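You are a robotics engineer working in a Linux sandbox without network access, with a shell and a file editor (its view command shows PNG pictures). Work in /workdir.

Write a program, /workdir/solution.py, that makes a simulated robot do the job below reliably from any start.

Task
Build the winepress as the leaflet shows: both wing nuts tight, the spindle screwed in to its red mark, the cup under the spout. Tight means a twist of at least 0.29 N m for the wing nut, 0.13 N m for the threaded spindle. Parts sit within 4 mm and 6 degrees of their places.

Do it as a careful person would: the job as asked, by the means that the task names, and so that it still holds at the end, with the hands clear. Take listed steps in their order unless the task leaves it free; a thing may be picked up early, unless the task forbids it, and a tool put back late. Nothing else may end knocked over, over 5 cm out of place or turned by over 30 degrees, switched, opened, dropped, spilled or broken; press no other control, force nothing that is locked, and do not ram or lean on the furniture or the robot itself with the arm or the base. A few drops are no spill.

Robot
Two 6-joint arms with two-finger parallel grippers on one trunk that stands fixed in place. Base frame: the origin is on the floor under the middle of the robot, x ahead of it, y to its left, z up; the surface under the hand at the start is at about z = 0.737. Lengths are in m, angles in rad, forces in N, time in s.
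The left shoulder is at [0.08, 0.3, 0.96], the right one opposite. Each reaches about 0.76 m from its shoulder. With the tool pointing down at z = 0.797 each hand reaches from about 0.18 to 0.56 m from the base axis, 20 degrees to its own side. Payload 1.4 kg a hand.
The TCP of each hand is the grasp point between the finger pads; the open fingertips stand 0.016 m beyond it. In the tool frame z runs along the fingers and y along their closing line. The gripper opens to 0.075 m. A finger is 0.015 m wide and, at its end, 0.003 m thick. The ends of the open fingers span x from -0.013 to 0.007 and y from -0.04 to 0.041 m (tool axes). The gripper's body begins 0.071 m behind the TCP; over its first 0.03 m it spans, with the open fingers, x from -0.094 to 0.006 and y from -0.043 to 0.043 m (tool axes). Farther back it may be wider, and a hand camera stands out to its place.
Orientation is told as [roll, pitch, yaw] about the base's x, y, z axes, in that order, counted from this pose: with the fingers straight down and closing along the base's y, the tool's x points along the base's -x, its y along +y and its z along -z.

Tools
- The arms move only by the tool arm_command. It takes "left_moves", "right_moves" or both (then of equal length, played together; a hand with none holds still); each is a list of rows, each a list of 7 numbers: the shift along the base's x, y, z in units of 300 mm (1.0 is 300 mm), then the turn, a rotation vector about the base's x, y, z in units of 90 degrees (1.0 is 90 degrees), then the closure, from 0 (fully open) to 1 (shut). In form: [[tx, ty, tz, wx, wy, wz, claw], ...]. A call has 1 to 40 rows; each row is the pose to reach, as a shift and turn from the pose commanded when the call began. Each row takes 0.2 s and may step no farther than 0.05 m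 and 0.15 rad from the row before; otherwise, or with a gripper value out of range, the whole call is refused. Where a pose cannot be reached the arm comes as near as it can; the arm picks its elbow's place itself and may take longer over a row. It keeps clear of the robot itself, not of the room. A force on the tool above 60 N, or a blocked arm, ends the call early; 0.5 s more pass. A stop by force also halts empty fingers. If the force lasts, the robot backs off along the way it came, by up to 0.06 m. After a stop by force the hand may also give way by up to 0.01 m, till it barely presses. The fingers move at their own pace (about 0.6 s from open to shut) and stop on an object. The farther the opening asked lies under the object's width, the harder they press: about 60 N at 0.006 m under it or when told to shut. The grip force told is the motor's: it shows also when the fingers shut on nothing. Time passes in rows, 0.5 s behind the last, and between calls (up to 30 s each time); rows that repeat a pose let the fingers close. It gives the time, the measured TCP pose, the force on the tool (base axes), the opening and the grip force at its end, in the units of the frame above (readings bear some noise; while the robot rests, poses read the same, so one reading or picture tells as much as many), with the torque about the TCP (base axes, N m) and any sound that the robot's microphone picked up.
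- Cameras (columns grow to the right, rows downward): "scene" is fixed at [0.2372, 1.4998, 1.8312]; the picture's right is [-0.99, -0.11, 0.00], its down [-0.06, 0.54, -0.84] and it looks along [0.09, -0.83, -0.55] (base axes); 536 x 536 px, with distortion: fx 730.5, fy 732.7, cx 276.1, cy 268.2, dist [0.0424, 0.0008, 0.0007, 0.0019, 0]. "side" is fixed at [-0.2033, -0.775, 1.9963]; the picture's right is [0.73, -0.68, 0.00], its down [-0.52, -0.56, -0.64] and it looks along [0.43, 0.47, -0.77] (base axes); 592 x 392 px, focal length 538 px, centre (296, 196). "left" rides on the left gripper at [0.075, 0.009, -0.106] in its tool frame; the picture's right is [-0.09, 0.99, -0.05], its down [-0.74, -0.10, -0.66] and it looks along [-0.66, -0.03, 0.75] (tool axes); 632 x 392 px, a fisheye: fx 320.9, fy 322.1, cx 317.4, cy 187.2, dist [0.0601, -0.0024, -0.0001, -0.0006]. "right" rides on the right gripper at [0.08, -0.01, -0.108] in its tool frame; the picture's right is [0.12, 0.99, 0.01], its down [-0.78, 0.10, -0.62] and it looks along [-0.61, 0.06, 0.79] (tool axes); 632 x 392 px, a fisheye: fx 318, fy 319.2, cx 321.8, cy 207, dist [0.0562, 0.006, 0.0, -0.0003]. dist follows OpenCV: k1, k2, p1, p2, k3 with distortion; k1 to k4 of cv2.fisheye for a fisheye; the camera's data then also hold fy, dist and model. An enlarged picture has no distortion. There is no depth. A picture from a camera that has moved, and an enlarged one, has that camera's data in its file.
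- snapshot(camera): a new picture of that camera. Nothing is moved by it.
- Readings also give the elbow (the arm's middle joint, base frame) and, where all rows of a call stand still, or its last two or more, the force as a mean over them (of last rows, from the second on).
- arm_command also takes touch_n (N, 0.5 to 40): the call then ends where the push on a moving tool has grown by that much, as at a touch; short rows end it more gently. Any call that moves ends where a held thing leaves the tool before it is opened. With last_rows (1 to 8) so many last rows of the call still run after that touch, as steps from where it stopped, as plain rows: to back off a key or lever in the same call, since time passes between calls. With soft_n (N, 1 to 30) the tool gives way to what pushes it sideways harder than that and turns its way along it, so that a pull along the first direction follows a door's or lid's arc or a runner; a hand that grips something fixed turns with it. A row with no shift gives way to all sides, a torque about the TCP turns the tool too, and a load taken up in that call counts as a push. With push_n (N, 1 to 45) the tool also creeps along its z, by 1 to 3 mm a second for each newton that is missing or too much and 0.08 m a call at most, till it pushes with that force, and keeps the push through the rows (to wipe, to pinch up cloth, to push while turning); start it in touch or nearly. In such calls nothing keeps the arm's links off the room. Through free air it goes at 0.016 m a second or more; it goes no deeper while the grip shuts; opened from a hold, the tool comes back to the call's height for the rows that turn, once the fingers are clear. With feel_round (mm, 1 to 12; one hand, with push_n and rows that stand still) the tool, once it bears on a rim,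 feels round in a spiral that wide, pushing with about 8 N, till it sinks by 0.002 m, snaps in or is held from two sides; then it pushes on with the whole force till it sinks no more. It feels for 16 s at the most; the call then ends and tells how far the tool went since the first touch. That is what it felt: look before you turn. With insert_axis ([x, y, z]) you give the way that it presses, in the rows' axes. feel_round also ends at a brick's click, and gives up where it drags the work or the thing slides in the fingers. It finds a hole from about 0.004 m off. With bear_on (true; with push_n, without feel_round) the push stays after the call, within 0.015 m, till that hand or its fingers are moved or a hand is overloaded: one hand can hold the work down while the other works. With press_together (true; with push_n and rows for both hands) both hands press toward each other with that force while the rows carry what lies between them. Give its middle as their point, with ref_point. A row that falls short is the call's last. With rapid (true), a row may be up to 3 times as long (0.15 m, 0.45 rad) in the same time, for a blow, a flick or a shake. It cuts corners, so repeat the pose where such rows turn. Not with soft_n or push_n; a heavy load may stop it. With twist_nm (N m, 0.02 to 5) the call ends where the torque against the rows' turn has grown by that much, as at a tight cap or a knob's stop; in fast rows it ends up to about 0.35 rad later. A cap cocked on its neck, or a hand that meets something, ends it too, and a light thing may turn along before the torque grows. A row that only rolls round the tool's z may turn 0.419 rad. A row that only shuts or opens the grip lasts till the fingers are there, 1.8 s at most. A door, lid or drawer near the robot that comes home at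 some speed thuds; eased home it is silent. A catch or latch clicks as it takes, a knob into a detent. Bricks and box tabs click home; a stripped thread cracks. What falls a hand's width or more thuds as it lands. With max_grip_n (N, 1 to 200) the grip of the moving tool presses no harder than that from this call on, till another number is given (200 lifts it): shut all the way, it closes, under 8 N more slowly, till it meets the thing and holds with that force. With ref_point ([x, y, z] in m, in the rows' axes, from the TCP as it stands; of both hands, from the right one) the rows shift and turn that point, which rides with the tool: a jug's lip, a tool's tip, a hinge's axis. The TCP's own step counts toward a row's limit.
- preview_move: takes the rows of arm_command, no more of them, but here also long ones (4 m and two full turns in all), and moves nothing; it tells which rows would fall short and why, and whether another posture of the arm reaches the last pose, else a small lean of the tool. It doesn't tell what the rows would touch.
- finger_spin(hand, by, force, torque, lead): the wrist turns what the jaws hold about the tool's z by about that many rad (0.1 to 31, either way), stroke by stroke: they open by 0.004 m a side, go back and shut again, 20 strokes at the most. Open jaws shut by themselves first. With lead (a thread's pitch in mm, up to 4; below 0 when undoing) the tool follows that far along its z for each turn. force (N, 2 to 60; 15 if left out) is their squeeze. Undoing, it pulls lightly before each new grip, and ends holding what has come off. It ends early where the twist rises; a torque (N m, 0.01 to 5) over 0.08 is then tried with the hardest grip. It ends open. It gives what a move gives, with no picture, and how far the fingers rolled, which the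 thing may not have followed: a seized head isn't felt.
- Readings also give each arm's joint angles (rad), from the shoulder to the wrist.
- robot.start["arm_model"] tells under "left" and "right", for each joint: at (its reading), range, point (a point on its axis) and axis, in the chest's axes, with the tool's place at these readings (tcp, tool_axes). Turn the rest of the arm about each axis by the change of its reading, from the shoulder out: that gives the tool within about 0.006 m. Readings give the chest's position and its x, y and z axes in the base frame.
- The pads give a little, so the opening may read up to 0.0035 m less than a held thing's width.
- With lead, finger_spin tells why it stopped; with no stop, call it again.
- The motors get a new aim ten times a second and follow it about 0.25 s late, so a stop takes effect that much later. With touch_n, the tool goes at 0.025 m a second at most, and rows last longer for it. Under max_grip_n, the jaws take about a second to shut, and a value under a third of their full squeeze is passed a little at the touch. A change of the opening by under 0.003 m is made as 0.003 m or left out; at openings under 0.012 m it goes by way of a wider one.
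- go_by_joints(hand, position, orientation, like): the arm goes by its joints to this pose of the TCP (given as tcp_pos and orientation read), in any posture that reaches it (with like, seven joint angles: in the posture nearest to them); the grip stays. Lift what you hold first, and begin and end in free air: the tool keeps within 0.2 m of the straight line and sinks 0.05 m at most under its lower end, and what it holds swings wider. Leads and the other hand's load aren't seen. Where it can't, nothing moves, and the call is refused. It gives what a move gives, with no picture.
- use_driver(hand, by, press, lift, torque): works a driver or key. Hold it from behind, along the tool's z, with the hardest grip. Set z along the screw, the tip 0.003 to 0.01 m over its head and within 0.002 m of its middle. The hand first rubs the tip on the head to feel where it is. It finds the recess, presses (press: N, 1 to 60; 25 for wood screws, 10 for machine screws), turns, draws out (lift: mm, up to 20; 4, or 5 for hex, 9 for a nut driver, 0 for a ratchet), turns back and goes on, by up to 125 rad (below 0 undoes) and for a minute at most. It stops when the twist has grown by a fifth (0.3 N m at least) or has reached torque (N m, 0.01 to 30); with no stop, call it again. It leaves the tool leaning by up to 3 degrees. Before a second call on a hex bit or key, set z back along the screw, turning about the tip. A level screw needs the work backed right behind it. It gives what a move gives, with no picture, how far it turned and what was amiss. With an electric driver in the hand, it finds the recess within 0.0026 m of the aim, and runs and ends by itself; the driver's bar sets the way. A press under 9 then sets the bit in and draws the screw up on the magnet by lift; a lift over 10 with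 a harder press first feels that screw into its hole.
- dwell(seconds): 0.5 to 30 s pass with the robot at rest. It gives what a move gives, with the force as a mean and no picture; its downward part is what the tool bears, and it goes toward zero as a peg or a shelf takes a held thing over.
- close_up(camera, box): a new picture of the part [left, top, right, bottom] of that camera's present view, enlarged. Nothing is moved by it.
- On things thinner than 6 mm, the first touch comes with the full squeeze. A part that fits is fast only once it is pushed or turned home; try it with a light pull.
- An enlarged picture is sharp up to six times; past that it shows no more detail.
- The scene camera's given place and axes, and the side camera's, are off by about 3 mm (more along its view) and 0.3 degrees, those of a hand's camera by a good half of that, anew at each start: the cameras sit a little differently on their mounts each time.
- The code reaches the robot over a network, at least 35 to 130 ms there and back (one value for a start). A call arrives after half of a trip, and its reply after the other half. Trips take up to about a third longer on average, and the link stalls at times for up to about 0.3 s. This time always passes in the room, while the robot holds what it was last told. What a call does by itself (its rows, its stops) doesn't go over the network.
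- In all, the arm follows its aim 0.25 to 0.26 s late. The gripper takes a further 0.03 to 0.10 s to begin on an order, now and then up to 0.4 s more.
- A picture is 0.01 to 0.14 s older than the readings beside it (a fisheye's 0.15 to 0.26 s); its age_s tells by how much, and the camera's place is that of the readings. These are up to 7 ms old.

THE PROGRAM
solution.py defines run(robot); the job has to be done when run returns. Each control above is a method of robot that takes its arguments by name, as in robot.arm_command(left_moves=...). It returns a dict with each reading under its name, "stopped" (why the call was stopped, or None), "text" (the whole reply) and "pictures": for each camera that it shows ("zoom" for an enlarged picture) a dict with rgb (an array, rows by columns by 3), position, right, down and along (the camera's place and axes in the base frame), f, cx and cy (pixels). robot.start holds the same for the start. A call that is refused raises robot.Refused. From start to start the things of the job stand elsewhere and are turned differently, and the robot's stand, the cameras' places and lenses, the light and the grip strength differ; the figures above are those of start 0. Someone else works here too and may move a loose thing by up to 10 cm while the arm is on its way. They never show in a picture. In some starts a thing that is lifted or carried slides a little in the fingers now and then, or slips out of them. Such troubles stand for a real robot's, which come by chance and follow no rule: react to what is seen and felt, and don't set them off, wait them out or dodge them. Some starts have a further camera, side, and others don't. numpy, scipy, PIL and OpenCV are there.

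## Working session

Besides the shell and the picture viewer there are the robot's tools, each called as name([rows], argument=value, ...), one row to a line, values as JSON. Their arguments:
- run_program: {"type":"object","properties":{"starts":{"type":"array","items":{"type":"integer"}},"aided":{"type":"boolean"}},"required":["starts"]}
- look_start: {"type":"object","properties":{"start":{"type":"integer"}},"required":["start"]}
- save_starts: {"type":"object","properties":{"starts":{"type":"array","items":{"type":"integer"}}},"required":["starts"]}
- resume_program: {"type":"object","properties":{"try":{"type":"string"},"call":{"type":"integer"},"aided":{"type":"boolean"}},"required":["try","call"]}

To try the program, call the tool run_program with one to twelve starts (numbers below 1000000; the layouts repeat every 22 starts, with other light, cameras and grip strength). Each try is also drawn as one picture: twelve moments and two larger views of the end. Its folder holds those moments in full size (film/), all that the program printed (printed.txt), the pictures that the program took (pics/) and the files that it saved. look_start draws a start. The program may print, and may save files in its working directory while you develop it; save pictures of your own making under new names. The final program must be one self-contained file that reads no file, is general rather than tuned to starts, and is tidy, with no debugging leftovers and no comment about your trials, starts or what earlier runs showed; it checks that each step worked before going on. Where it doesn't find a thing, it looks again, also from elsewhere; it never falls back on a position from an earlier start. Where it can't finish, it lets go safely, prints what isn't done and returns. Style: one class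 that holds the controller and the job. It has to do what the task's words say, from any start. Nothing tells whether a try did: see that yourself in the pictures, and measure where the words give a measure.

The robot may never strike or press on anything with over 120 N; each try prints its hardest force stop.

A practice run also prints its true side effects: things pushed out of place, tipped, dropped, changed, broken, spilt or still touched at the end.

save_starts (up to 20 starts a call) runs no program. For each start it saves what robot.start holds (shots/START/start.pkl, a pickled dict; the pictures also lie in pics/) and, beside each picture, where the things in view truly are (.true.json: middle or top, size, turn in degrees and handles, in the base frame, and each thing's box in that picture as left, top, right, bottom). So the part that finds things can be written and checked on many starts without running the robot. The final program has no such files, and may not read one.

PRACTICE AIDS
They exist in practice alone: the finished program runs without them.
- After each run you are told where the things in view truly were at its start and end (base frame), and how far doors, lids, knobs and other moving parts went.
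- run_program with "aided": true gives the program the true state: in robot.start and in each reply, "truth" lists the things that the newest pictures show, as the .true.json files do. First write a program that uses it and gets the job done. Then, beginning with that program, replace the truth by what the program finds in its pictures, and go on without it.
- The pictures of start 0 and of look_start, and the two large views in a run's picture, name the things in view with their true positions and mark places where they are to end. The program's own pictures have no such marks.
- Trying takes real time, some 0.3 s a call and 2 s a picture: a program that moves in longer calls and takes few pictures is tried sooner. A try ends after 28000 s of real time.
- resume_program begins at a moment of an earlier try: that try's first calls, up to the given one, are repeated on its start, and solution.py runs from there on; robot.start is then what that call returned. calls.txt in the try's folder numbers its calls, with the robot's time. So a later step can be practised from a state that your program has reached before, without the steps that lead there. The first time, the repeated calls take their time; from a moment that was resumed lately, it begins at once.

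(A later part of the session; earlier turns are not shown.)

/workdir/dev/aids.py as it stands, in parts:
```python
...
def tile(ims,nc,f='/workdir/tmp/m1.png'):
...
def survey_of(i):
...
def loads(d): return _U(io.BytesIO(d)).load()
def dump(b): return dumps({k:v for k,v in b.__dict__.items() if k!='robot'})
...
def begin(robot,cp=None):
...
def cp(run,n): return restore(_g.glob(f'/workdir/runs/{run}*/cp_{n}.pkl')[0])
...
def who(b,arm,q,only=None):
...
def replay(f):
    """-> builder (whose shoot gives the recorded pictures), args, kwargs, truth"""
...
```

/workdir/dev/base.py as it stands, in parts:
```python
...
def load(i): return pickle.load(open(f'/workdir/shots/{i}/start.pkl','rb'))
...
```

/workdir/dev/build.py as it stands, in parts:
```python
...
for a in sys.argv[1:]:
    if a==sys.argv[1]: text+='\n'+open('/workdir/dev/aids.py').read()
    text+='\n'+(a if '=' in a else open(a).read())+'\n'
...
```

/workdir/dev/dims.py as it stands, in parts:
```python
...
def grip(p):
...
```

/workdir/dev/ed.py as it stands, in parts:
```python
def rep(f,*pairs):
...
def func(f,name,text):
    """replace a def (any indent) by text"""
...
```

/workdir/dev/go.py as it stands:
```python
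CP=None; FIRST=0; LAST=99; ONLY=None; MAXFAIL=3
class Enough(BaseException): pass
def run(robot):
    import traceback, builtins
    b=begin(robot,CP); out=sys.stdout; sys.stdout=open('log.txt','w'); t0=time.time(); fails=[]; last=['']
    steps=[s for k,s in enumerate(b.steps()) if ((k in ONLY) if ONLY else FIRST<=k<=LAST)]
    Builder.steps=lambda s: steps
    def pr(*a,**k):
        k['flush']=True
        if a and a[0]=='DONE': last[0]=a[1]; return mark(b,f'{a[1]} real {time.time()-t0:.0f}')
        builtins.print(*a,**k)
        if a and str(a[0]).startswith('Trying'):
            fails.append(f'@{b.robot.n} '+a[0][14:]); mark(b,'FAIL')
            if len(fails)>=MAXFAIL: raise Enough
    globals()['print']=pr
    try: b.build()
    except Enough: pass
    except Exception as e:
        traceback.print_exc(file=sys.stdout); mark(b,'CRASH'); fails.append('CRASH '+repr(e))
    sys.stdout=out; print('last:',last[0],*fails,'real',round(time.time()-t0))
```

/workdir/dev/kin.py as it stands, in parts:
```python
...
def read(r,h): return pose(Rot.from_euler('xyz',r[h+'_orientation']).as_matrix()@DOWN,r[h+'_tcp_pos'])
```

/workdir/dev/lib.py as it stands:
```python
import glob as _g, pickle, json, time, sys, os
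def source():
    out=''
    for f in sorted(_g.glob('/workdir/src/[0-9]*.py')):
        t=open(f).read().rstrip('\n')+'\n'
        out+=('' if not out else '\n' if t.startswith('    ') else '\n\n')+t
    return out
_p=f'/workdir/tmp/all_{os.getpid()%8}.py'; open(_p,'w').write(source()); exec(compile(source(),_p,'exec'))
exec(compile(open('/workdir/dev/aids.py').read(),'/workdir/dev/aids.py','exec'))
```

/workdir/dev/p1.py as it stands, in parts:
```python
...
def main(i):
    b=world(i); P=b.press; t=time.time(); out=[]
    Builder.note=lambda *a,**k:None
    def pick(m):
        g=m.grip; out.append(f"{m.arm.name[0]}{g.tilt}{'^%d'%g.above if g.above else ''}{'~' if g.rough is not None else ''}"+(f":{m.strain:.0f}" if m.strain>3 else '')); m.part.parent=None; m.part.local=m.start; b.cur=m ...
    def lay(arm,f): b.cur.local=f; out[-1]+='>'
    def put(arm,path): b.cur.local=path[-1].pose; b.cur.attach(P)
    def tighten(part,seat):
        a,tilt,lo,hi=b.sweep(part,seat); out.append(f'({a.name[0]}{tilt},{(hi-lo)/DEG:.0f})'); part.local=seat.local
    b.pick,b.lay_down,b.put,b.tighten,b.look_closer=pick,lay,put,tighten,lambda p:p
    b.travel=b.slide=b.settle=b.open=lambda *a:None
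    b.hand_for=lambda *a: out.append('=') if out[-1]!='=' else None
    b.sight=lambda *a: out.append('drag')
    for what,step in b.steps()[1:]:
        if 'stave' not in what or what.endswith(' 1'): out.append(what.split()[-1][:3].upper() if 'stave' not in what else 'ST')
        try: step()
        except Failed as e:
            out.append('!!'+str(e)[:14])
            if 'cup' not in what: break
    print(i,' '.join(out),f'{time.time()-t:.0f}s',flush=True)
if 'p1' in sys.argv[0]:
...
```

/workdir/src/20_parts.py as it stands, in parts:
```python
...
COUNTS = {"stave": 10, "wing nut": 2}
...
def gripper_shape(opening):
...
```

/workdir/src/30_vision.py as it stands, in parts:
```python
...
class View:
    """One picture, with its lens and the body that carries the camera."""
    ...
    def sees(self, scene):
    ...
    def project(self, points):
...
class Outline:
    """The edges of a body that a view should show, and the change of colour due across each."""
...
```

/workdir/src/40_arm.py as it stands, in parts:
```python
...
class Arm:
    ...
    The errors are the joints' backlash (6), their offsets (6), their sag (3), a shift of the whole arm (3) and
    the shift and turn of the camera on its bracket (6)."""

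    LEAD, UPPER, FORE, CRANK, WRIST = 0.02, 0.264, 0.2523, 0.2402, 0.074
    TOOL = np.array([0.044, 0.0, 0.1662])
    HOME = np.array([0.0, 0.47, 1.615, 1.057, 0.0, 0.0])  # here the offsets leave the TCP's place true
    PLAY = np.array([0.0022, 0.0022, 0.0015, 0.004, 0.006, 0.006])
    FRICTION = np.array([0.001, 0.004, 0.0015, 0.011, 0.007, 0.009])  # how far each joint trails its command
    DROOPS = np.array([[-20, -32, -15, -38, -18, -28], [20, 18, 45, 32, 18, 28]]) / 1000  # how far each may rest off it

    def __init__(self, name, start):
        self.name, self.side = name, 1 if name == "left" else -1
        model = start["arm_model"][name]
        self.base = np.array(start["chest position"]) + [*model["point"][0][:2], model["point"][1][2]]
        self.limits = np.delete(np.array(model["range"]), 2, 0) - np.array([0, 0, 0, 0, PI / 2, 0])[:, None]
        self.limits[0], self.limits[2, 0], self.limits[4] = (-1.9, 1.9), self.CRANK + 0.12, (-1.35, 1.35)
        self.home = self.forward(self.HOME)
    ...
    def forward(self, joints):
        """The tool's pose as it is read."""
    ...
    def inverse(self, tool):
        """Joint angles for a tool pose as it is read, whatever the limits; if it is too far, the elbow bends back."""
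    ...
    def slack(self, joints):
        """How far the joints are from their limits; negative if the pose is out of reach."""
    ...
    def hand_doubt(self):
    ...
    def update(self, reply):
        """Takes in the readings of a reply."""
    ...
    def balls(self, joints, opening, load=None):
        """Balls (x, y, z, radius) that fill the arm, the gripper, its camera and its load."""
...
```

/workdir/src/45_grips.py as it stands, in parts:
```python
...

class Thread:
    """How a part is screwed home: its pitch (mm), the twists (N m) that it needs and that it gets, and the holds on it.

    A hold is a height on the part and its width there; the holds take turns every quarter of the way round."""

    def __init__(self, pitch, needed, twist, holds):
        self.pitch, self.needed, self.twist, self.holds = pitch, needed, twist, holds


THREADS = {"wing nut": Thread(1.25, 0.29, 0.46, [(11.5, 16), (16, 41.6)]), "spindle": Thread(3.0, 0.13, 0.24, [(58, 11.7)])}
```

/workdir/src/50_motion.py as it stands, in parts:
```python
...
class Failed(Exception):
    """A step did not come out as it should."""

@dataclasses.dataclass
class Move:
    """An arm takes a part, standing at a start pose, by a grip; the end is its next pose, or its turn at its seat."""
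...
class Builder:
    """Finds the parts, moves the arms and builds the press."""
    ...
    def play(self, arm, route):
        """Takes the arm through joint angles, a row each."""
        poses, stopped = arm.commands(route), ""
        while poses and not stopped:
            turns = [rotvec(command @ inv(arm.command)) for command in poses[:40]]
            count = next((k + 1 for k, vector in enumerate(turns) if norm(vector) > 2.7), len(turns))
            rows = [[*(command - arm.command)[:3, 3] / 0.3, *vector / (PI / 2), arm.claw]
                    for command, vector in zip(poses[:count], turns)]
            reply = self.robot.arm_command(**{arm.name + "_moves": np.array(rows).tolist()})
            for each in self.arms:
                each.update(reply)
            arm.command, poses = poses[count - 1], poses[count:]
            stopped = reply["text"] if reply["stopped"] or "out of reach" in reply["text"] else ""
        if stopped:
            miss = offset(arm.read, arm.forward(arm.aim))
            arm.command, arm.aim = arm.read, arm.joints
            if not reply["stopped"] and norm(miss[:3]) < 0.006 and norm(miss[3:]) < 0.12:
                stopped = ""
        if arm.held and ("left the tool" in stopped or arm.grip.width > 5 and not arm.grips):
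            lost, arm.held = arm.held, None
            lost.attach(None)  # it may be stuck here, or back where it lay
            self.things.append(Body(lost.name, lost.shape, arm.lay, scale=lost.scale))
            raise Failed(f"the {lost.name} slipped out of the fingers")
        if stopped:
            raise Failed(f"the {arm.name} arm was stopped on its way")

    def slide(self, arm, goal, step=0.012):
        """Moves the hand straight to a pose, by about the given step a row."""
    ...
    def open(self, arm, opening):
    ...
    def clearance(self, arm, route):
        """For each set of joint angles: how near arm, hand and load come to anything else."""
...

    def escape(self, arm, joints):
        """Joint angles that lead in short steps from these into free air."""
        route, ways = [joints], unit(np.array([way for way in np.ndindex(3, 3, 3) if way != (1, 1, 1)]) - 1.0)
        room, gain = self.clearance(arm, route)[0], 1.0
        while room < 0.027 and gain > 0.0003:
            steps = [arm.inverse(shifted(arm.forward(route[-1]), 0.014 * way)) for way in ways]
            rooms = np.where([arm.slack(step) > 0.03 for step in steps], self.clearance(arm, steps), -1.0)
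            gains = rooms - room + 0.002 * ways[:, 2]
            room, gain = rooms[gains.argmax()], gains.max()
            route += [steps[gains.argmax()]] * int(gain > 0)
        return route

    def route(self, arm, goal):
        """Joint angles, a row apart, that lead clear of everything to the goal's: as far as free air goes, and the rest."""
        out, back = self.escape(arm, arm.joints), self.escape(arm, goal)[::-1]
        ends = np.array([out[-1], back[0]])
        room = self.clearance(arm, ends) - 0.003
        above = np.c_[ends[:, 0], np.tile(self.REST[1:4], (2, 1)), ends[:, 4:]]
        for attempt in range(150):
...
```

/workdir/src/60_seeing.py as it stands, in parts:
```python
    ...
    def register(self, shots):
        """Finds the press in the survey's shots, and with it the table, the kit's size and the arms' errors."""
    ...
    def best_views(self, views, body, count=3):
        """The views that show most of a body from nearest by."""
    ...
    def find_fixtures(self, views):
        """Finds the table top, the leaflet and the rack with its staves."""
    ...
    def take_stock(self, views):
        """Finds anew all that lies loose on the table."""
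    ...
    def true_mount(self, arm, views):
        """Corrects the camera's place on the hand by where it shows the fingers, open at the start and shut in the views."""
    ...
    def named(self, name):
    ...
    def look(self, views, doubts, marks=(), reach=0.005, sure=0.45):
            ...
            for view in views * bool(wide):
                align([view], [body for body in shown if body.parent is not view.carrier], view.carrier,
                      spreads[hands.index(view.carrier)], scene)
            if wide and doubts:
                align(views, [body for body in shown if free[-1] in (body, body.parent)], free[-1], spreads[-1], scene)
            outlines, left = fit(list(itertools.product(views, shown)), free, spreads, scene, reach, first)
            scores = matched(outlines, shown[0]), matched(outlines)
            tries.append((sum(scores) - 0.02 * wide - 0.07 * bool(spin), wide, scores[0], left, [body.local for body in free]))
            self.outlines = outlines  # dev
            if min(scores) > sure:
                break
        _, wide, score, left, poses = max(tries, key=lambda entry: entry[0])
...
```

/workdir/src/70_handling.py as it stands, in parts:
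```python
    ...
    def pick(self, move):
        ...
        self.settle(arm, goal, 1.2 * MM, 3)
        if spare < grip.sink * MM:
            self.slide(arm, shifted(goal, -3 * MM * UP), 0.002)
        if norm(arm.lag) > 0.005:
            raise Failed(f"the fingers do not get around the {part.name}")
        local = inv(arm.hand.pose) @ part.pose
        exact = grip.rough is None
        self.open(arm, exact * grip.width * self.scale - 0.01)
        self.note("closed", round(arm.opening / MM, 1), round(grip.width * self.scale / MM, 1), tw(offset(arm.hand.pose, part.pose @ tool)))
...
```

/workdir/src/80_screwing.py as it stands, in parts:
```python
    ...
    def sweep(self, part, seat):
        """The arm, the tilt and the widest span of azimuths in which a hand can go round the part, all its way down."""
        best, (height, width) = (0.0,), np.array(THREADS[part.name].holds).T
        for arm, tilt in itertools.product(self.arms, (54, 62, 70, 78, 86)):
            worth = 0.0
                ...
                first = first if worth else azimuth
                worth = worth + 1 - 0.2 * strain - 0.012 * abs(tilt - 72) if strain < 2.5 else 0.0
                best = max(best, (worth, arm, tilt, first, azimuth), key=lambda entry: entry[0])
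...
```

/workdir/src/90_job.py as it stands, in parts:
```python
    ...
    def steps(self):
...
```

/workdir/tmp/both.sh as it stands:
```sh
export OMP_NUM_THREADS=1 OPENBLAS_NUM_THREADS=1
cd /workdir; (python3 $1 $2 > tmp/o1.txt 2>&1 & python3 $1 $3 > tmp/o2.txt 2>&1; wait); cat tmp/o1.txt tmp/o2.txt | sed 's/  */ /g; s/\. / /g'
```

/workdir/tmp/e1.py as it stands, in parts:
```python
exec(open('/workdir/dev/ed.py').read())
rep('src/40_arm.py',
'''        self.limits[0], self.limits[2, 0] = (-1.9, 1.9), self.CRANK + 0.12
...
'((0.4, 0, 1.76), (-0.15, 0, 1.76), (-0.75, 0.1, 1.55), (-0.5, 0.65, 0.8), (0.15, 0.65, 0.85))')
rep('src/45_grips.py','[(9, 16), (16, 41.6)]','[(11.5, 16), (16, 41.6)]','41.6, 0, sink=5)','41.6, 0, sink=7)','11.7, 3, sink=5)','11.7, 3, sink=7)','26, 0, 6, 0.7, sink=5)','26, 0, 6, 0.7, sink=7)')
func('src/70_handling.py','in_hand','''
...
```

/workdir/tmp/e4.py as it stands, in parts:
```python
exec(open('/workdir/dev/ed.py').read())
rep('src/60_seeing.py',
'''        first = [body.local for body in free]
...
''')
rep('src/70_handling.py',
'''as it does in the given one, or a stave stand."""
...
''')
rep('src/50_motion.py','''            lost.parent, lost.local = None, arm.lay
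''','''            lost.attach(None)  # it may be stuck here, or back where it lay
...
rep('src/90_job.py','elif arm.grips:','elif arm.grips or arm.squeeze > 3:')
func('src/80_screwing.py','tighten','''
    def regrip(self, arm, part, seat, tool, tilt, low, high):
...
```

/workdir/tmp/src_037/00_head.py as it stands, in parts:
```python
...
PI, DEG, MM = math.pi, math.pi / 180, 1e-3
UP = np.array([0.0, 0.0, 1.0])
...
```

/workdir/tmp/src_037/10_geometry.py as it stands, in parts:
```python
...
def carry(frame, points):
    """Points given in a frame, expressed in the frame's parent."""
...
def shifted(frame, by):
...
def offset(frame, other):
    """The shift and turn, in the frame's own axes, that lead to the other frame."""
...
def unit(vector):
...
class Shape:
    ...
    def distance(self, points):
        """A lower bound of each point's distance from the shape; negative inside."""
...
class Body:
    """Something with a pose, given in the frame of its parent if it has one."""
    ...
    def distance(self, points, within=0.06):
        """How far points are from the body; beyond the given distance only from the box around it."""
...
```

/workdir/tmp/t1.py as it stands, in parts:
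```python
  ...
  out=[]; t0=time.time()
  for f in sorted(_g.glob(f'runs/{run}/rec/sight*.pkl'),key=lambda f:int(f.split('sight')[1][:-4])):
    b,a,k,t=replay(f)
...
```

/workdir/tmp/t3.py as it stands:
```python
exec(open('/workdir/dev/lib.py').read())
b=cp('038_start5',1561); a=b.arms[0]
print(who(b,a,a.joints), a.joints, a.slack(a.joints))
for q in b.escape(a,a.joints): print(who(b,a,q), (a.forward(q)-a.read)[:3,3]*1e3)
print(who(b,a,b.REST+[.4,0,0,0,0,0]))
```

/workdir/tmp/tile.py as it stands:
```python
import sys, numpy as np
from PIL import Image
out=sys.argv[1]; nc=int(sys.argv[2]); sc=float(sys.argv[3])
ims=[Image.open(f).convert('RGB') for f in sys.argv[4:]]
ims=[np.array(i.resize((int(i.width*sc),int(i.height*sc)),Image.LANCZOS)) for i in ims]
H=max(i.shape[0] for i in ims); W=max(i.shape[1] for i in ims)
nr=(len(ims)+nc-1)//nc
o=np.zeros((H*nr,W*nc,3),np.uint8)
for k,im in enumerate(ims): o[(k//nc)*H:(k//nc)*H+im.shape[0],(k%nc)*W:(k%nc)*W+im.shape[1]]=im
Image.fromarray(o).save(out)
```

```bash
cd /workdir && cat > tmp/e5.py <<'E'
exec(open('/workdir/dev/ed.py').read())
func('src/50_motion.py','escape','''
    def escape(self, arm, joints):
        """Joint angles that lead in short steps from these into free air."""
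        route, ways = [joints], unit(np.array([way for way in np.ndindex(3, 3, 3) if way != (1, 1, 1)]) - 1.0)
        room, count = self.clearance(arm, route)[0], 1
        ways = np.r_[ways, [-arm.forward(joints)[:3, 2]]]
        while room < 0.027 and count < 6 and len(route) < 20:
            tool = arm.forward(route[-1])
            lines = [[arm.inverse(shifted(tool, 0.014 * (k + 1) * way)) for k in range(count)] for way in ways]
            rooms = self.clearance(arm, np.vstack(lines)).reshape(-1, count)
            free = (rooms.min(1) > min(room, 0.006) - 0.001) & [arm.slack(steps[-1]) > 0 for steps in lines]
            gains = (rooms[:, -1] - room + 0.002 * ways[:, 2]) * free
            if gains.max() > 0.0003:
                route, room, count = route + lines[gains.argmax()], rooms[gains.argmax(), -1], 1
            else:
                count += 2
        return route
''')
rep('src/45_grips.py','''    A hold is a height on the part and its width there; the holds take turns every quarter of the way round."""

    def __init__(self, pitch, needed, twist, holds):
        self.pitch, self.needed, self.twist, self.holds = pitch, needed, twist, holds
''','''    A hold is a height on the part and its width there; the holds take turns every quarter of the way round."""
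    pitch: float
    needed: float
    twist: float
    holds: list
    tilts: tuple  # of the fingers, at which they clear the rest of the part
''','class Thread:','@dataclasses.dataclass\nclass Thread:',
'''(16, 41.6)]), "spindle": Thread(3.0, 0.13, 0.24, [(58, 11.7)])}''','''(16, 41.6)], (70, 78, 62, 54)),
           "spindle": Thread(3.0, 0.13, 0.24, [(40, 11.7)], (86, 92, 82))}''')
rep('src/80_screwing.py','''        best, (height, width) = (0.0,), np.array(THREADS[part.name].holds).T
        for arm, tilt in itertools.product(self.arms, (54, 62, 70, 78, 86)):''','''        best, (height, width), tilts = (0.0,), np.array(THREADS[part.name].holds).T, THREADS[part.name].tilts
        for arm, tilt in itertools.product(self.arms, tilts):''','0.012 * abs(tilt - 72)','0.08 * tilts.index(tilt)')
E
python3 tmp/e5.py; python3 tmp/t3.py; python3 dev/build.py dev/go.py "CP=('037_start5',1419)" FIRST=17 MAXFAIL=4
```

```text
-3 ball32[533, 11, 1024, 3] spindle other -10 [-0.82  0.96  0.64  0.99 -1.17 -1.08] 0.08317892346494835
-3 ball32[533, 11, 1024, 3] spindle other -10 [ 0. -0. -0.]
8 ball36[529, 21, 1007, 3] spindle other 0 [-0. 14. -0.]
9 ball24[546, 35, 1022, 3] spindle other 14 [ 8.08 22.08  8.08]
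6 ball8[553, 37, 1024, 2] spindle other 14 [ 8.08 22.08 22.08]
6 ball6[553, 36, 1026, 2] spindle other 16 [ 8.08 22.08 36.08]
13 ball6[553, 36, 1040, 2] spindle other 19 [ 8.08 22.08 50.08]
21 ball23[570, 5, 1055, 2] spindle other 29 [ 8.08 31.98 59.98]
29 ball23[578, 13, 1063, 2] spindle other 41 [16.17 40.07 68.07]
91 ball88[198, 357, 1118, 17] trunk other 402
2252 lines
```

resume_program(try="037_start5", call=1419, aided=true)

```text
start 5: the program ran to its end; ended at 2345 s after 176 calls; force stops 0; side effects: the hand isn't clear of winepress spindle; picture: runs/039_start5/film.png
truly, at the start (base frame, m): slotted foot ring middle [0.649, 0.254, 0.739], turned 109.0 degrees; beech stave middle [0.438, 0.356, 0.774], turned -166.0 degrees; beech stave middle [0.449, 0.312, 0.774], turned -166.0 degrees; beech stave middle [0.46, 0.268, 0.774], turned -166.0 degrees; beech stave middle [0.471, 0.224, 0.774], turned -166.0 degrees; beech stave middle [0.481, 0.18, 0.774], turned -166.0 degrees; beech stave middle [0.497, 0.371, 0.774], turned -166.0 degrees; beech stave middle [0.508, 0.327, 0.774], turned -166.0 degrees; beech stave middle [0.519, 0.282, 0.774], turned -164.0 degrees; beech stave middle [0.529, 0.238, 0.774], turned -166.0 degrees; beech stave middle [0.54, 0.194, 0.774], turned -166.0 degrees; grooved top ring middle [0.58, -0.244, 0.738], turned 120.0 degrees; pressing plate middle [0.578, 0.479, 0.761], turned -42.0 degrees; cross beam middle [0.613, -0.385, 0.743], turned 18.0 degrees; juice cup middle [0.333, -0.107, 0.752], turned 146.0 degrees; wing nut middle [0.325, 0.063, 0.737], turned -149.0 degrees
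truly, at the end (base frame, m): slotted foot ring middle [0.544, 0.005, 0.802], turned 90.0 degrees; beech stave middle [0.487, 0.005, 0.835], turned 89.0 degrees; beech stave middle [0.498, -0.029, 0.835], turned 126.0 degrees; beech stave middle [0.6, 0.004, 0.835], turned -90.0 degrees; beech stave middle [0.527, 0.058, 0.835], turned -163.0 degrees; beech stave middle [0.498, 0.038, 0.835], turned -126.0 degrees; beech stave middle [0.561, 0.059, 0.835], turned 161.0 degrees; beech stave middle [0.59, 0.038, 0.835], turned -54.0 degrees; beech stave middle [0.59, -0.028, 0.835], turned -126.0 degrees; beech stave middle [0.562, -0.049, 0.835], turned -161.0 degrees; beech stave middle [0.527, -0.049, 0.835], turned 162.0 degrees; grooved top ring middle [0.544, 0.005, 0.871], turned 157.0 degrees; pressing plate middle [0.546, 0.003, 0.823], turned -94.0 degrees; cross beam middle [0.544, 0.005, 0.931], turned 90.0 degrees; juice cup middle [0.333, -0.107, 0.752], turned 146.0 degrees; wing nut middle [0.543, -0.089, 0.945], turned 157.0 degrees
last:  @1478 w in the spindle: the fingers do not get around the spindle. @1517 w in the spindle: the fingers do not get around the spindle. @1556 w in the spindle: the fingers do not get around the spindle. @1595 w in the spindle: the fingers do not get around the spindle. real 301
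```

```bash
cd /workdir; grep -v "^   leg" runs/039_start5/log.txt | cut -c1-190 | head -30; ls runs/039_start5 | grep look | tr '\n' ' '
```

```text
spindle 0.99 0.76 [0.343, -0.447, 0.737]; plan spindle -; 3.2 right 0 0 0;
  look1427 r[0.2 -0.1 -1.0|0.0 -0.0 -0.0] spin[6.2 0.0 0.4|0.1 -1.5 -0.1] 44/44 49/49 49/49
  look1429 r[0.6 -0.4 -1.6|0.1 0.0 -0.0] spin[0.5 0.0 -0.3|0.1 0.2 0.0] 53/53 53/53 54/54
closed 17.6 20.2 [-0.2 -1.5 -6.7|0.1 -0.3 -0.0]
in hand [0.1 -0.2 -6.8|-0.4 -0.3 -0.1]
  look1436 r[0.8 -0.4 -0.3|-0.2 -0.1 0.2] 53/53
spindle 0.92 0.86 [0.411, -0.436, 0.737]; plan spindle -; 3.1 right 90 0 0;
  look1450 r[0.9 1.7 -0.4|-0.4 0.2 -0.0] spin[-2.6 0.0 -0.1|0.0 1.0 0.0] 47/51 46/50 48/52
  look1452 r[-0.5 0.6 -0.0|-0.2 -0.1 0.1] spin[-0.4 0.1 -0.0|0.0 0.2 0.0] 46/49 44/46 42/45
closed 10.8 24.3 [1.0 0.3 -7.9|-0.4 0.1 0.1]
in hand [0.4 0.4 -7.6|-0.1 0.2 0.1]
  look1459 r[0.0 0.0 0.0|0.0 0.0 0.0] 0/0 0/0 0/0
spindle 1.09 0.82 [0.462, -0.348, 0.736]; plan spindle 1.1 right 90 78 0; -;
  look1472 r[0.3 -0.4 0.5|0.1 0.1 0.0] spin[0.6 0.2 2.5|0.1 -0.7 0.0] 53/53 53/53 52/52
  look1474 r[0.4 -0.2 0.1|0.1 0.1 0.1] spin[0.8 0.1 0.3|0.1 -0.8 0.1] 50/50 51/51 50/50
Trying to screw in the spindle: the fingers do not get around the spindle.
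## FAIL: call 1478 t=2127.2
block 1.23 0 [0.355, -0.389, 0.747]; cup 1.13 0 [0.33, -0.105, 0.751]; spindle 1.01 0.54 [0.46, -0.348, 0.737];    leg [-2.28  0.21  2.32]
spindle 1.01 0.83 [0.463, -0.348, 0.736]; plan spindle 1.1 right 90 78 0; -;
  look1511 r[0.2 -0.2 0.3|0.1 0.0 0.0] spin[0.7 0.1 3.1|0.0 -0.4 0.0] 52/52 52/52 52/52
  look1513 r[0.2 -0.4 -0.1|0.1 0.1 -0.0] spin[-1.9 0.0 0.1|0.0 0.6 -0.0] 48/48 47/47 48/48
Trying to screw in the spindle: the fingers do not get around the spindle.
## FAIL: call 1517 t=2199.7
block 1.22 0 [0.356, -0.389, 0.747]; cup 1.25 0 [0.331, -0.105, 0.751]; spindle 1.07 0.65 [0.462, -0.348, 0.736];    leg [-1.68  1.44  0.76]
spindle 1.07 0.84 [0.464, -0.348, 0.736]; plan spindle 1.2 right 90 86 0; -;
  look1550 r[0.3 -0.3 0.4|0.1 0.1 0.0] spin[1.9 0.1 3.3|0.0 -1.4 0.1] 50/50 50/50 51/51
  look1552 r[0.3 -0.4 0.2|0.1 0.1 0.0] spin[-0.8 0.0 -0.2|0.1 -0.0 0.0] 49/49 49/49 50/50
Trying to screw in the spindle: the fingers do not get around the spindle.
## FAIL: call 1556 t=2272.1
block 1.22 0 [0.355, -0.389, 0.748]; cup 1.12 0 [0.331, -0.105, 0.751]; spindle 1.07 0.71 [0.463, -0.348, 0.736];    leg [-3.03  0.05  1.21]
look1427.jpg look1429.jpg look1436.jpg look1450.jpg look1452.jpg look1459.jpg look1472.jpg look1474.jpg look1511.jpg look1513.jpg look1550.jpg look1552.jpg look1589.jpg look1591.jpg 
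```

```bash
cd /workdir && cat > tmp/t3.py <<'E'
exec(open('/workdir/dev/lib.py').read())
for n in (1478,1517,1556):
    b=cp('039_start5',n); a=b.arms[1]
    print(a.lag*1e3, a.force, a.droop*1e3,(a.joints-a.aim)*1e3, b.table.distance(carry(a.hand.pose,a.hand.shape.corners*MM)).min()*1e3, np.sqrt(np.diag(a.hand_doubt()))[:3]*1e3)
E
python3 tmp/t3.py; python3 tmp/tile.py tmp/m1.png 2 1 runs/039_start5/look{1450,1474}.jpg
```

```text
[-6.92  2.46 -2.39] [ 1.   0.1 -0.8] [  7.57  18.   -15.    28.71  18.    20.09] [ -1.41  -0.   -15.32  -6.99  -0.21   0.2 ] 0.9682500958442689 [1.22 1.22 0.79]
[-7.46  1.87 -2.19] [-1.   0.2  1.1] [  5.23  18.   -15.    32.    18.    16.95] [  1.57   1.77 -18.89  -5.19   3.12   1.78] 0.7797082662582397 [1.13 1.18 0.79]
[-7.23  2.6  -3.03] [-0.9  0.1  1.9] [  6.9   18.   -15.    31.36  18.    17.72] [ -2.92   4.62 -25.28   5.36  -1.1    3.51] 1.5957592725753784 [1.16 1.19 0.82]
```

View /workdir/tmp/m1.png

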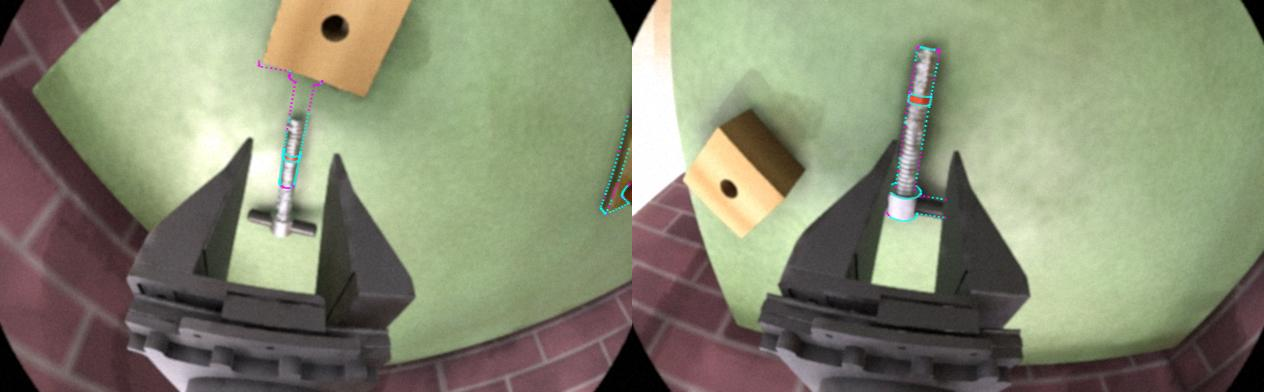

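```bash
cd /workdir && cat > tmp/t3.py <<'E'
exec(open('/workdir/dev/lib.py').read())
np.set_printoptions(precision=3)
for n in (1478,1556):
    b=cp('039_start5',n); a=b.arms[1]
    print('q',a.joints,'cmd',a.inverse(a.command),'off',a.errors[6:12],a.slack(a.aim),who(b,a,a.joints), a.torque)
    B=a.balls(a.joints,a.opening)
    for x in b.scene:
        g=x.distance(B[:,:3],.2)-B[:,3]
        if g.min()<.03: print('  ',x.name,round(g.min()*1e3),g.argmin(),len(B))
for n in (1472,1474):
    b,_,_,_=replay(f'runs/039_start5/rec/sight{n}.pkl'); a=b.arms[1]; print(a.joints,a.droop*1e3,a.force)
E
python3 tmp/t3.py; ls runs/039_start5/film
```

```text
q [-0.269  0.949  1.434  0.856 -0.163  1.264] cmd [-0.276  0.935  1.466  0.823 -0.184  1.235] off [-0.003 -0.009  0.017 -0.082  0.015 -0.003] 0.6731202634179314 1 ball1[454, -351, 731, 2] table other 547 [0.02 0.03 0.  ]
   block 25 61 98
   spindle 1 15 98
   table 1 1 98
q [-0.218  0.9    1.496  0.799 -0.031  1.343] cmd [-0.223  0.881  1.538  0.751 -0.049  1.331] off [-0.003 -0.009  0.019 -0.082  0.014 -0.003] 0.719985752249243 1 ball15[456, -345, 735, 2] spindle other 532 [ 0.03  0.01 -0.01]
   spindle 1 15 98
   table 1 1 98
[-0.272  0.852  1.379  1.052 -0.165  1.285] [  5.366  15.786 -15.     12.645  14.639  23.808] [ 0.2 -1.   0.1]
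[-0.274  0.893  1.407  0.945 -0.164  1.265] [  6.16   18.    -15.     31.463  15.455  23.469] [-1.8  0.7  0.9]
00_2023s.png
01_2023s.png
02_2131s.png
03_2131s.png
04_2131s.png
05_2131s.png
06_2254s.png
07_2254s.png
08_2254s.png
09_2254s.png
10_2345s.png
11_2345s.png
```

```bash
cd /workdir && grep -n "=m\|out of reach" runs/037_start{5,33,34}/log.txt | cut -c1-210; cat > tmp/t3.py <<'E'
exec(open('/workdir/dev/lib.py').read())
D0=np.array([0,-5,18,-18,0,0])*1e-3
for run,edges in (('037_start33',(0,88,660,2000)),('037_start5',(0,400,842,937,981,1419,2000))):
  R=[]
  for f in _g.glob(f'runs/{run}/rec/sight*.pkl')+_g.glob(f'runs/{run}/rec/get_bearings*.pkl'):
    n=int(''.join(c for c in f.split('/')[-1] if c.isdigit())); b,a,_,_=replay(f); a=a[0]
    true=a.forward(a.joints+a.lead-D0); R.append((n,a.side,*(true-a.command)[:3,3]*1e3,*offset(a.command,true)[3:]*1e3))
  R=np.array(R)
  for side in (1,-1):
    for lo,hi in zip(edges,edges[1:]):
        m=(R[:,0]>lo)&(R[:,0]<=hi)&(R[:,1]==side)
        if m.any(): print(run,side,lo,m.sum(),R[m,2:].mean(0).round(),R[m,2:].std(0).round())
E
python3 tmp/t3.py
```

```text
runs/037_start5/log.txt:497:  [842 stopped in row 5 (left hand): the force on the tool passed its limit at 64 N (the readings are from after the stop); =m]
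runs/037_start5/log.txt:532:  [937 stopped in row 5 (left hand): the force on the tool passed its limit at 67 N (the readings are from after the stop); =m]
runs/037_start5/log.txt:557:  [981 stopped in row 2 (left hand): the held thing left the tool; =m]
runs/037_start5/log.txt:560:  [982 stopped in row 5 (left hand): the held thing left the tool; =m]
runs/037_start33/log.txt:54:  [88 stopped in row 6 (right hand): the held thing left the tool; =m]
runs/037_start33/log.txt:415:  [660 stopped in row 4 (left hand): the held thing left the tool; =m]
runs/037_start34/log.txt:507:  [822 right hand out of reach, approached as far as the arm can: row 1 (row 1: the arm can't take that pose from this posture; short by 0.0 m and 0.07 rad)]
037_start33 1 0 5 [-3.  0. -0.  1.  4. -1.] [1. 1. 1. 5. 5. 5.]
037_start33 1 88 26 [ 1. -0.  1. -6.  3.  9.] [2. 1. 1. 4. 4. 3.]
037_start33 1 660 10 [-0.  0.  2.  0.  4.  6.] [2. 1. 1. 4. 5. 5.]
037_start33 -1 0 12 [-2.  0. -1. -2. -1.  0.] [1. 1. 1. 3. 3. 3.]
037_start33 -1 88 27 [1. 0. 2. 0. 4. 0.] [1. 1. 1. 5. 4. 5.]
037_start33 -1 660 10 [-2. -1.  1. -1. 18.  9.] [2. 0. 1. 1. 5. 3.]
037_start5 1 0 19 [ 1.  0. -1. -0. -1. -1.] [1. 1. 1. 2. 4. 4.]
037_start5 1 400 13 [ 1.  0. -1. -1.  0. -0.] [1. 1. 1. 2. 3. 2.]
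037_start5 1 842 5 [  3.   4.  -5. -15.   6.  -4.] [1. 1. 1. 2. 4. 4.]
037_start5 1 937 5 [  0.   1.  -3. -10.  12. -10.] [0. 1. 1. 2. 1. 3.]
037_start5 1 981 8 [-1. -0.  2.  1. 10. -1.] [2. 1. 1. 2. 6. 5.]
037_start5 -1 0 5 [-0.  1. -1. -1.  0. -0.] [1. 1. 1. 4. 4. 5.]
037_start5 -1 400 13 [ 0.  1. -1.  1. -0. -1.] [1. 1. 1. 2. 3. 4.]
037_start5 -1 842 5 [ 0.  0.  1.  7. -2. -5.] [ 2.  1.  1.  4. 11.  5.]
037_start5 -1 937 5 [ 2.  0.  1. 13. -4.  4.] [1. 1. 1. 6. 5. 8.]
037_start5 -1 981 7 [ 2.  0.  1. 17. -4. 18.] [ 2.  1.  1.  6.  7. 10.]
037_start5 -1 1419 6 [ 4. -2.  0. 22. -7. 18.] [1. 1. 0. 6. 2. 2.]
```

```bash
cd /workdir && cat > tmp/e6.py <<'E'
exec(open('/workdir/dev/ed.py').read())
rep('src/50_motion.py','''            arm.command, arm.aim = arm.read, arm.joints
''','''            for each in self.arms if reply["stopped"] else [arm]:
                each.command, each.aim = each.read, each.joints
''')
rep('src/40_arm.py','[[-20, -32, -15, -38, -18, -28], [20, 18, 45, 32, 18, 28]]','[[-20, -35, -20, -50, -25, -30], [20, 20, 55, 25, 25, 30]]')
rep('src/70_handling.py','''        if spare < grip.sink * MM:
            self.slide(arm, shifted(goal, -3 * MM * UP), 0.002)
        if norm(arm.lag) > 0.005:
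            raise Failed(f"the fingers do not get around the {part.name}")
''','''        if norm(arm.lag) > 0.005:
            raise Failed(f"the fingers do not get around the {part.name}")
        if spare < grip.sink * MM:
            self.slide(arm, shifted(goal, -3 * MM * UP), 0.002)
''')
rep('src/60_seeing.py','''            self.outlines = outlines  # dev
''','''            self.outlines = outlines if tries[-1][0] >= max(t[0] for t in tries) else self.outlines  # dev
''')
rep('dev/go.py',"b=begin(robot,CP);","b=begin(robot,CP); PREP(b);","CP=None;","CP=None; PREP=lambda b:0;")
open('/workdir/dev/aids.py','a').write('''
def rezero(b):
    for a in b.arms: a.droop=np.array([0,-5,18,-18,0,0])*1e-3; a.aim=a.joints; a.command=a.forward(a.aim+a.lead-a.droop)
''')
E
python3 tmp/e6.py; python3 dev/build.py dev/go.py "CP=('037_start5',1419)" FIRST=17 MAXFAIL=3 PREP=rezero
```

```text
2258 lines
```

resume_program(try="037_start5", call=1419, aided=true)

```text
start 5: the program ran to its end; ended at 2225 s after 110 calls; force stops 0; side effects: the hand isn't clear of winepress spindle; picture: runs/040_start5/film.png
truly, at the start (base frame, m): slotted foot ring middle [0.649, 0.254, 0.739], turned 109.0 degrees; beech stave middle [0.438, 0.356, 0.774], turned -166.0 degrees; beech stave middle [0.449, 0.312, 0.774], turned -166.0 degrees; beech stave middle [0.46, 0.268, 0.774], turned -166.0 degrees; beech stave middle [0.471, 0.224, 0.774], turned -166.0 degrees; beech stave middle [0.481, 0.18, 0.774], turned -166.0 degrees; beech stave middle [0.497, 0.371, 0.774], turned -166.0 degrees; beech stave middle [0.508, 0.327, 0.774], turned -166.0 degrees; beech stave middle [0.519, 0.282, 0.774], turned -164.0 degrees; beech stave middle [0.529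, 0.238, 0.774], turned -166.0 degrees; beech stave middle [0.54, 0.194, 0.774], turned -166.0 degrees; grooved top ring middle [0.58, -0.244, 0.738], turned 120.0 degrees; pressing plate middle [0.578, 0.479, 0.761], turned -42.0 degrees; cross beam middle [0.613, -0.385, 0.743], turned 18.0 degrees; juice cup middle [0.333, -0.107, 0.752], turned 146.0 degrees; wing nut middle [0.325, 0.063, 0.737], turned -149.0 degrees
truly, at the end (base frame, m): slotted foot ring middle [0.544, 0.005, 0.802], turned 90.0 degrees; beech stave middle [0.487, 0.005, 0.835], turned 89.0 degrees; beech stave middle [0.498, -0.029, 0.835], turned 126.0 degrees; beech stave middle [0.6, 0.004, 0.835], turned -90.0 degrees; beech stave middle [0.527, 0.058, 0.835], turned -163.0 degrees; beech stave middle [0.498, 0.038, 0.835], turned -126.0 degrees; beech stave middle [0.561, 0.059, 0.835], turned 161.0 degrees; beech stave middle [0.59, 0.038, 0.835], turned -54.0 degrees; beech stave middle [0.59, -0.028, 0.835], turned -126.0 degrees; beech stave middle [0.562, -0.049, 0.835], turned -161.0 degrees; beech stave middle [0.527, -0.049, 0.835], turned 162.0 degrees; grooved top ring middle [0.544, 0.005, 0.871], turned 157.0 degrees; pressing plate middle [0.546, 0.003, 0.823], turned -94.0 degrees; cross beam middle [0.544, 0.005, 0.931], turned 90.0 degrees; juice cup middle [0.333, -0.107, 0.752], turned 146.0 degrees; wing nut middle [0.543, -0.089, 0.945], turned 157.0 degrees
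last:  @1446 w in the spindle: the spindle is not seen from nearby. @1487 w in the spindle: the spindle is not properly between the fingers. @1529 w in the spindle: the spindle is not properly between the fingers. real 204
```

```bash
cd /workdir && grep -v "^   leg" runs/040_start5/log.txt | cut -c1-150 | head -24; python3 tmp/tile.py tmp/m1.png 2 1 $(ls runs/040_start5/look*.jpg | sed -n '3,5p') runs/040_start5/rec/p1446.png
```

```text
spindle 0.96 0.74 [0.342, -0.448, 0.737]; plan spindle -; 3.2 right 0 18 0;
  look1426 r[-0.3 0.1 -2.8|-0.0 0.1 -0.0] spin[7.5 -0.0 -0.1|0.1 -0.8 0.1] 40/40 46/46 46/46
  look1428 r[-0.1 -0.4 -0.5|0.1 0.1 -0.1] spin[-0.4 0.0 0.0|0.1 0.3 0.0] 51/51 52/52 52/52
closed 11.2 20.2 [-1.0 2.3 -7.6|-0.6 -0.1 0.6]
in hand [-0.9 0.5 -7.4|-0.2 -0.1 0.2]
  look1437 r[0.0 0.1 -0.0|-0.2 -0.3 0.1] 45/45
Trying to screw in the spindle: the spindle is not seen from nearby.
## FAIL: call 1446 t=2074.5
block 1.22 0 [0.355, -0.39, 0.747]; cup 1.14 0 [0.331, -0.105, 0.75]; spindle 0.71 0.53 [0.452, -0.463, 0.737];    leg [-0.11 -0.02  1.85]
spindle 0.97 0.78 [0.41, -0.441, 0.737]; plan spindle -; 3.2 right 90 18 0;
  look1480 r[0.6 2.1 -0.1|-0.6 0.2 0.2] spin[0.4 -0.1 2.4|0.0 -1.5 -0.1] 46/47 46/47 47/47
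  look1482 r[0.2 -0.0 0.5|0.0 0.1 0.2] spin[-0.1 0.1 -0.4|0.0 -1.3 -0.1] 50/53 50/54 51/55
closed 0.0 24.3 [-1.7 0.1 -6.9|-0.2 -0.2 0.3]
Trying to screw in the spindle: the spindle is not properly between the fingers.
## FAIL: call 1487 t=2149.4
block 1.25 0 [0.355, -0.39, 0.747]; cup 1.29 0 [0.331, -0.105, 0.751]; spindle 1.04 0.72 [0.412, -0.437, 0.737];    leg [-2.57  2.08  1.76]
spindle 1.02 0.73 [0.411, -0.44, 0.737]; plan spindle -; 3.3 right 90 32 0;
  look1522 r[0.1 1.7 -0.1|-0.4 0.1 0.3] spin[-1.4 -0.0 1.3|0.0 -0.5 -0.0] 48/51 48/52 50/52
  look1524 r[0.7 0.4 0.2|-0.1 0.1 -0.1] spin[0.4 -0.0 0.7|0.0 -0.5 -0.0] 50/52 50/53 51/44
closed 0.0 24.3 [-0.5 -0.4 -7.2|-0.2 0.1 0.2]
Trying to screw in the spindle: the spindle is not properly between the fingers.
## FAIL: call 1529 t=2224.6
```

View /workdir/tmp/m1.png

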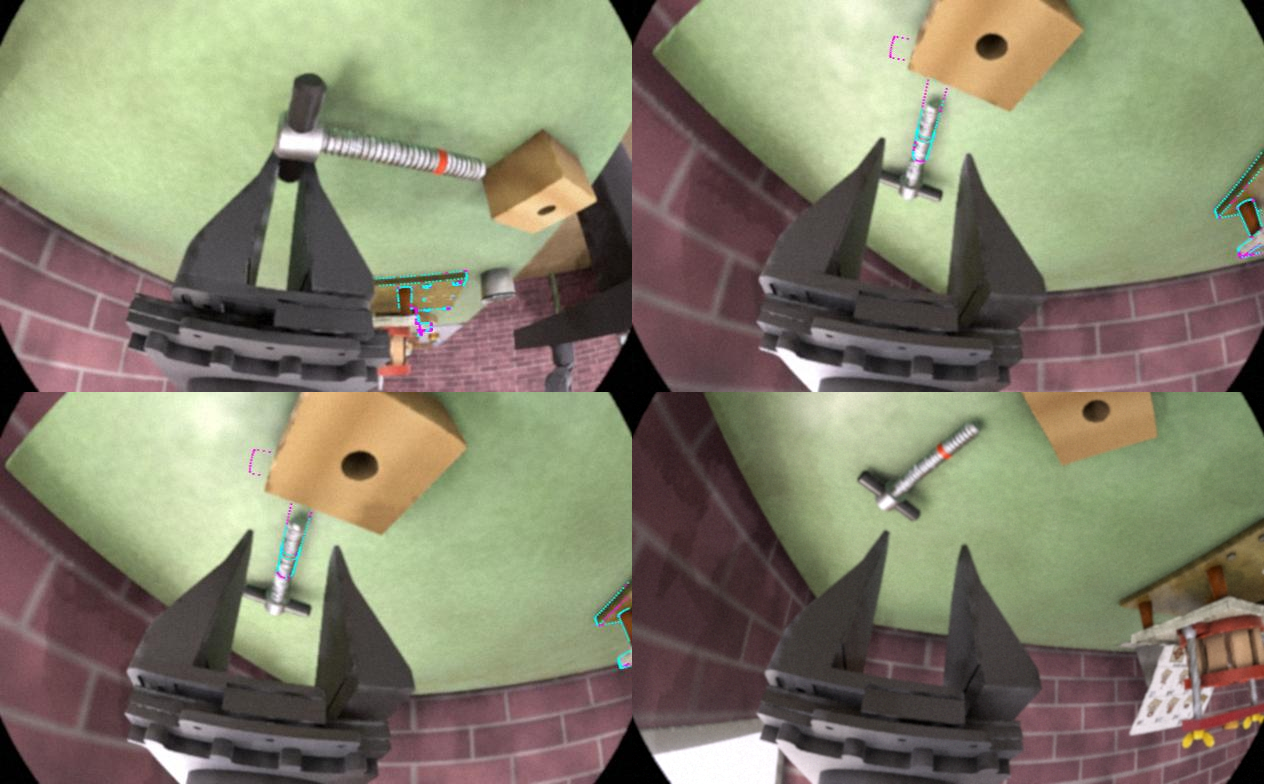

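```bash
cd /workdir && ls runs/*/survey.pkl | tr '\n' ' '; ls dev; cat > dev/bench0.py <<'E'
"""caches registered survey views: state/views{i}.pkl"""
exec(open('/workdir/dev/lib.py').read())
Builder.note=lambda *a,**k:None
for i in map(int,sys.argv[1:]):
    b,shots,log=survey_of(i)
    for a in b.arms:
        a.opening=0.004; b.true_mount(a,[v for o,v in shots if o is a])
    b.register(shots); V=[v for _,v in shots]; b.find_fixtures(V)
    pickle.dump((dump(b),[(v.picture,v.carrier.local,v.mount) for v in V]),open(f'/workdir/state/views{i}.pkl','wb')); print(i,end=' ')
E
cat >> dev/aids.py <<'E'
def views_of(i):
    d,V=pickle.load(open(f'/workdir/state/views{i}.pkl','rb')); b=Builder.__new__(Builder); b.__dict__.update(loads(d)); b.robot=None
    return b,[View(p,Body('hand',gripper_shape(4),l),m) for p,l,m in V]
E
time bash tmp/both.sh dev/bench0.py "0 1 2 3 4 5 6" "7 8 9 10 11 12 13"
```

```text
runs/007_start0/survey.pkl runs/008_start0/survey.pkl runs/008_start3/survey.pkl runs/009_start1/survey.pkl runs/009_start10/survey.pkl runs/009_start11/survey.pkl runs/009_start12/survey.pkl runs/009_start13/survey.pkl runs/009_start2/survey.pkl runs/009_start4/survey.pkl runs/009_start5/survey.pkl runs/009_start6/survey.pkl runs/009_start7/survey.pkl runs/009_start8/survey.pkl runs/009_start9/survey.pkl aids.py
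arm0.py
base.py
build.py
c1.py
c2.py
dimfit.py
dims.pkl
dims.py
dims2.pkl
e1.py
e2.py
e3.py
ed.py
f1.py
f2.py
fit2.py
fl.sh
go.py
handfit.py
kin.py
lib.py
p1.py
t1.py
t2.py
t3.py
t4.py
t5.py
t6.py
t7.py
x1.py
x2.py
x3.py
x4.py
x5.py
x6.py
x7.py
x8.py
x_survey.py
xs.py
0 1 2 3 4 5 6 7 8 9 10 11 12 13 
real	1m28.316s
user	2m28.249s
sys	0m3.951s
```

```bash
cd /workdir && cat > dev/bench1.py <<'E'
exec(open('/workdir/dev/lib.py').read())
for i in map(int,sys.argv[1:]):
    b,V=views_of(i); out=[]; t=time.time()
    Builder.note=lambda s,*a,**k: out.append(f'{a[0][:3]}{a[1]:.2f}/{a[2]:.2f}'.replace('0.','.'))
    b.take_stock(V); print(i,*out,f'{time.time()-t:.0f}s')
    pickle.dump(dump(b),open(f'/workdir/state/stock{i}.pkl','wb'))
    ims=[]
    for n in ('block','spindle','wing nut','cup'):
      for p in (b.named(n)+[None]*2)[:COUNTS.get(n,1)]:
        if p is None: ims.append(np.zeros((128,128,3),np.uint8)); continue
        v=b.best_views(V,p)[0]; o=Outline(v,p,v.sees(b.scene),60); c=v.project(p.middle); r=v.focal[0]*.075/norm(v.eye-p.middle); s=64/r
        im=cv2.warpAffine(v.picture['rgb'],np.array([[s,0,64-s*c[0]],[0,s,64-s*c[1]]]),(128,128),flags=cv2.INTER_CUBIC)
        for u in ((o.pixels-c)*s+64).round().astype(int):
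            if 0<=u.min() and u.max()<128: im[u[1],u[0]]=(0,0,255)
        cv2.putText(im,str(i),(2,10),0,.4,(255,255,255)); ims.append(im)
    tile(ims,5,f'/workdir/tmp/b{i:02d}.png')
E
bash tmp/both.sh dev/bench1.py "0 1 2 3 4 5 6" "7 8 9 10 11 12 13"; python3 tmp/tile.py tmp/m1.png 2 1 tmp/b[01][0-9].png
```

```text
0 lea1.13/.00 foo1.31/.00 top1.57/.00 bea.95/.00 pla1.35/.00 blo1.29/.54 cup1.27/.00 win1.45/.00 win1.48/.00 spi1.08/.78 20s
1 lea1.03/.00 foo1.34/.00 top1.58/.00 bea1.51/.00 pla1.39/.00 blo1.52/.00 cup1.37/.00 win1.48/1.10 win1.23/.00 spi1.28/.00 20s
2 lea.91/.00 foo1.34/.00 top1.49/.00 bea1.33/.00 pla1.32/.00 blo.61/.60 cup.98/.00 win1.50/.00 win1.46/.00 spi.88/.83 20s
3 lea1.35/.00 foo1.37/.00 top1.52/.00 bea1.37/.00 pla1.32/.00 blo.57/.57 cup1.24/.00 win1.07/.78 win.84/.78 22s
4 lea1.06/.47 foo1.33/.94 top1.61/.00 bea1.55/.00 pla1.34/.00 blo1.51/.59 cup1.10/.00 win1.35/.00 win1.31/.00 spi1.23/.87 18s
5 lea.95/.55 foo1.41/.00 top1.49/.00 bea1.26/.00 pla1.15/.00 blo1.08/.00 cup1.04/.00 win1.38/.00 win1.45/.00 spi1.01/.84 20s
6 lea1.27/.00 foo1.32/.00 top1.59/.00 bea1.26/.00 pla1.44/.00 blo1.47/.55 cup1.31/.00 win1.45/.00 win1.45/.00 spi.95/.48 14s
7 lea.66/.45 foo1.35/.00 top1.58/.00 bea1.42/.00 pla1.34/.00 blo1.38/.57 cup1.29/.00 win1.42/1.17 win1.17/.00 spi1.10/.68 19s
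8 lea.80/.00 foo1.30/.00 top1.59/.00 bea1.40/.00 pla1.30/.00 blo1.39/.00 cup1.22/.00 win1.34/.00 win.90/.00 spi1.15/.72 18s
9 lea.90/.73 foo1.34/.00 top1.51/.00 bea1.41/.00 pla1.26/.00 blo1.40/.60 cup1.09/.00 win1.32/1.29 win1.29/.00 spi1.03/.99 22s
10 lea.81/.00 foo1.32/.91 top1.55/.00 bea1.61/.00 pla1.25/.00 blo1.44/.63 cup1.15/.00 win1.46/.00 win1.29/.00 spi1.21/.00 17s
11 lea.82/.48 foo1.35/.00 top1.64/.00 bea1.25/.00 pla1.40/.00 blo1.42/.59 cup1.23/.85 win1.45/.00 win1.36/.00 spi1.15/.00 18s
12 lea1.28/.00 foo1.47/.00 top1.61/.00 bea1.50/.00 pla1.35/.00 blo1.49/.00 cup1.26/.00 win1.31/.00 win1.15/.00 spi1.14/.00 15s
13 lea1.16/.00 foo1.35/.00 top1.52/.00 bea1.53/.00 pla1.25/.00 blo1.46/.00 cup1.19/.00 win1.41/.00 win1.02/.00 spi1.16/.78 17s
```

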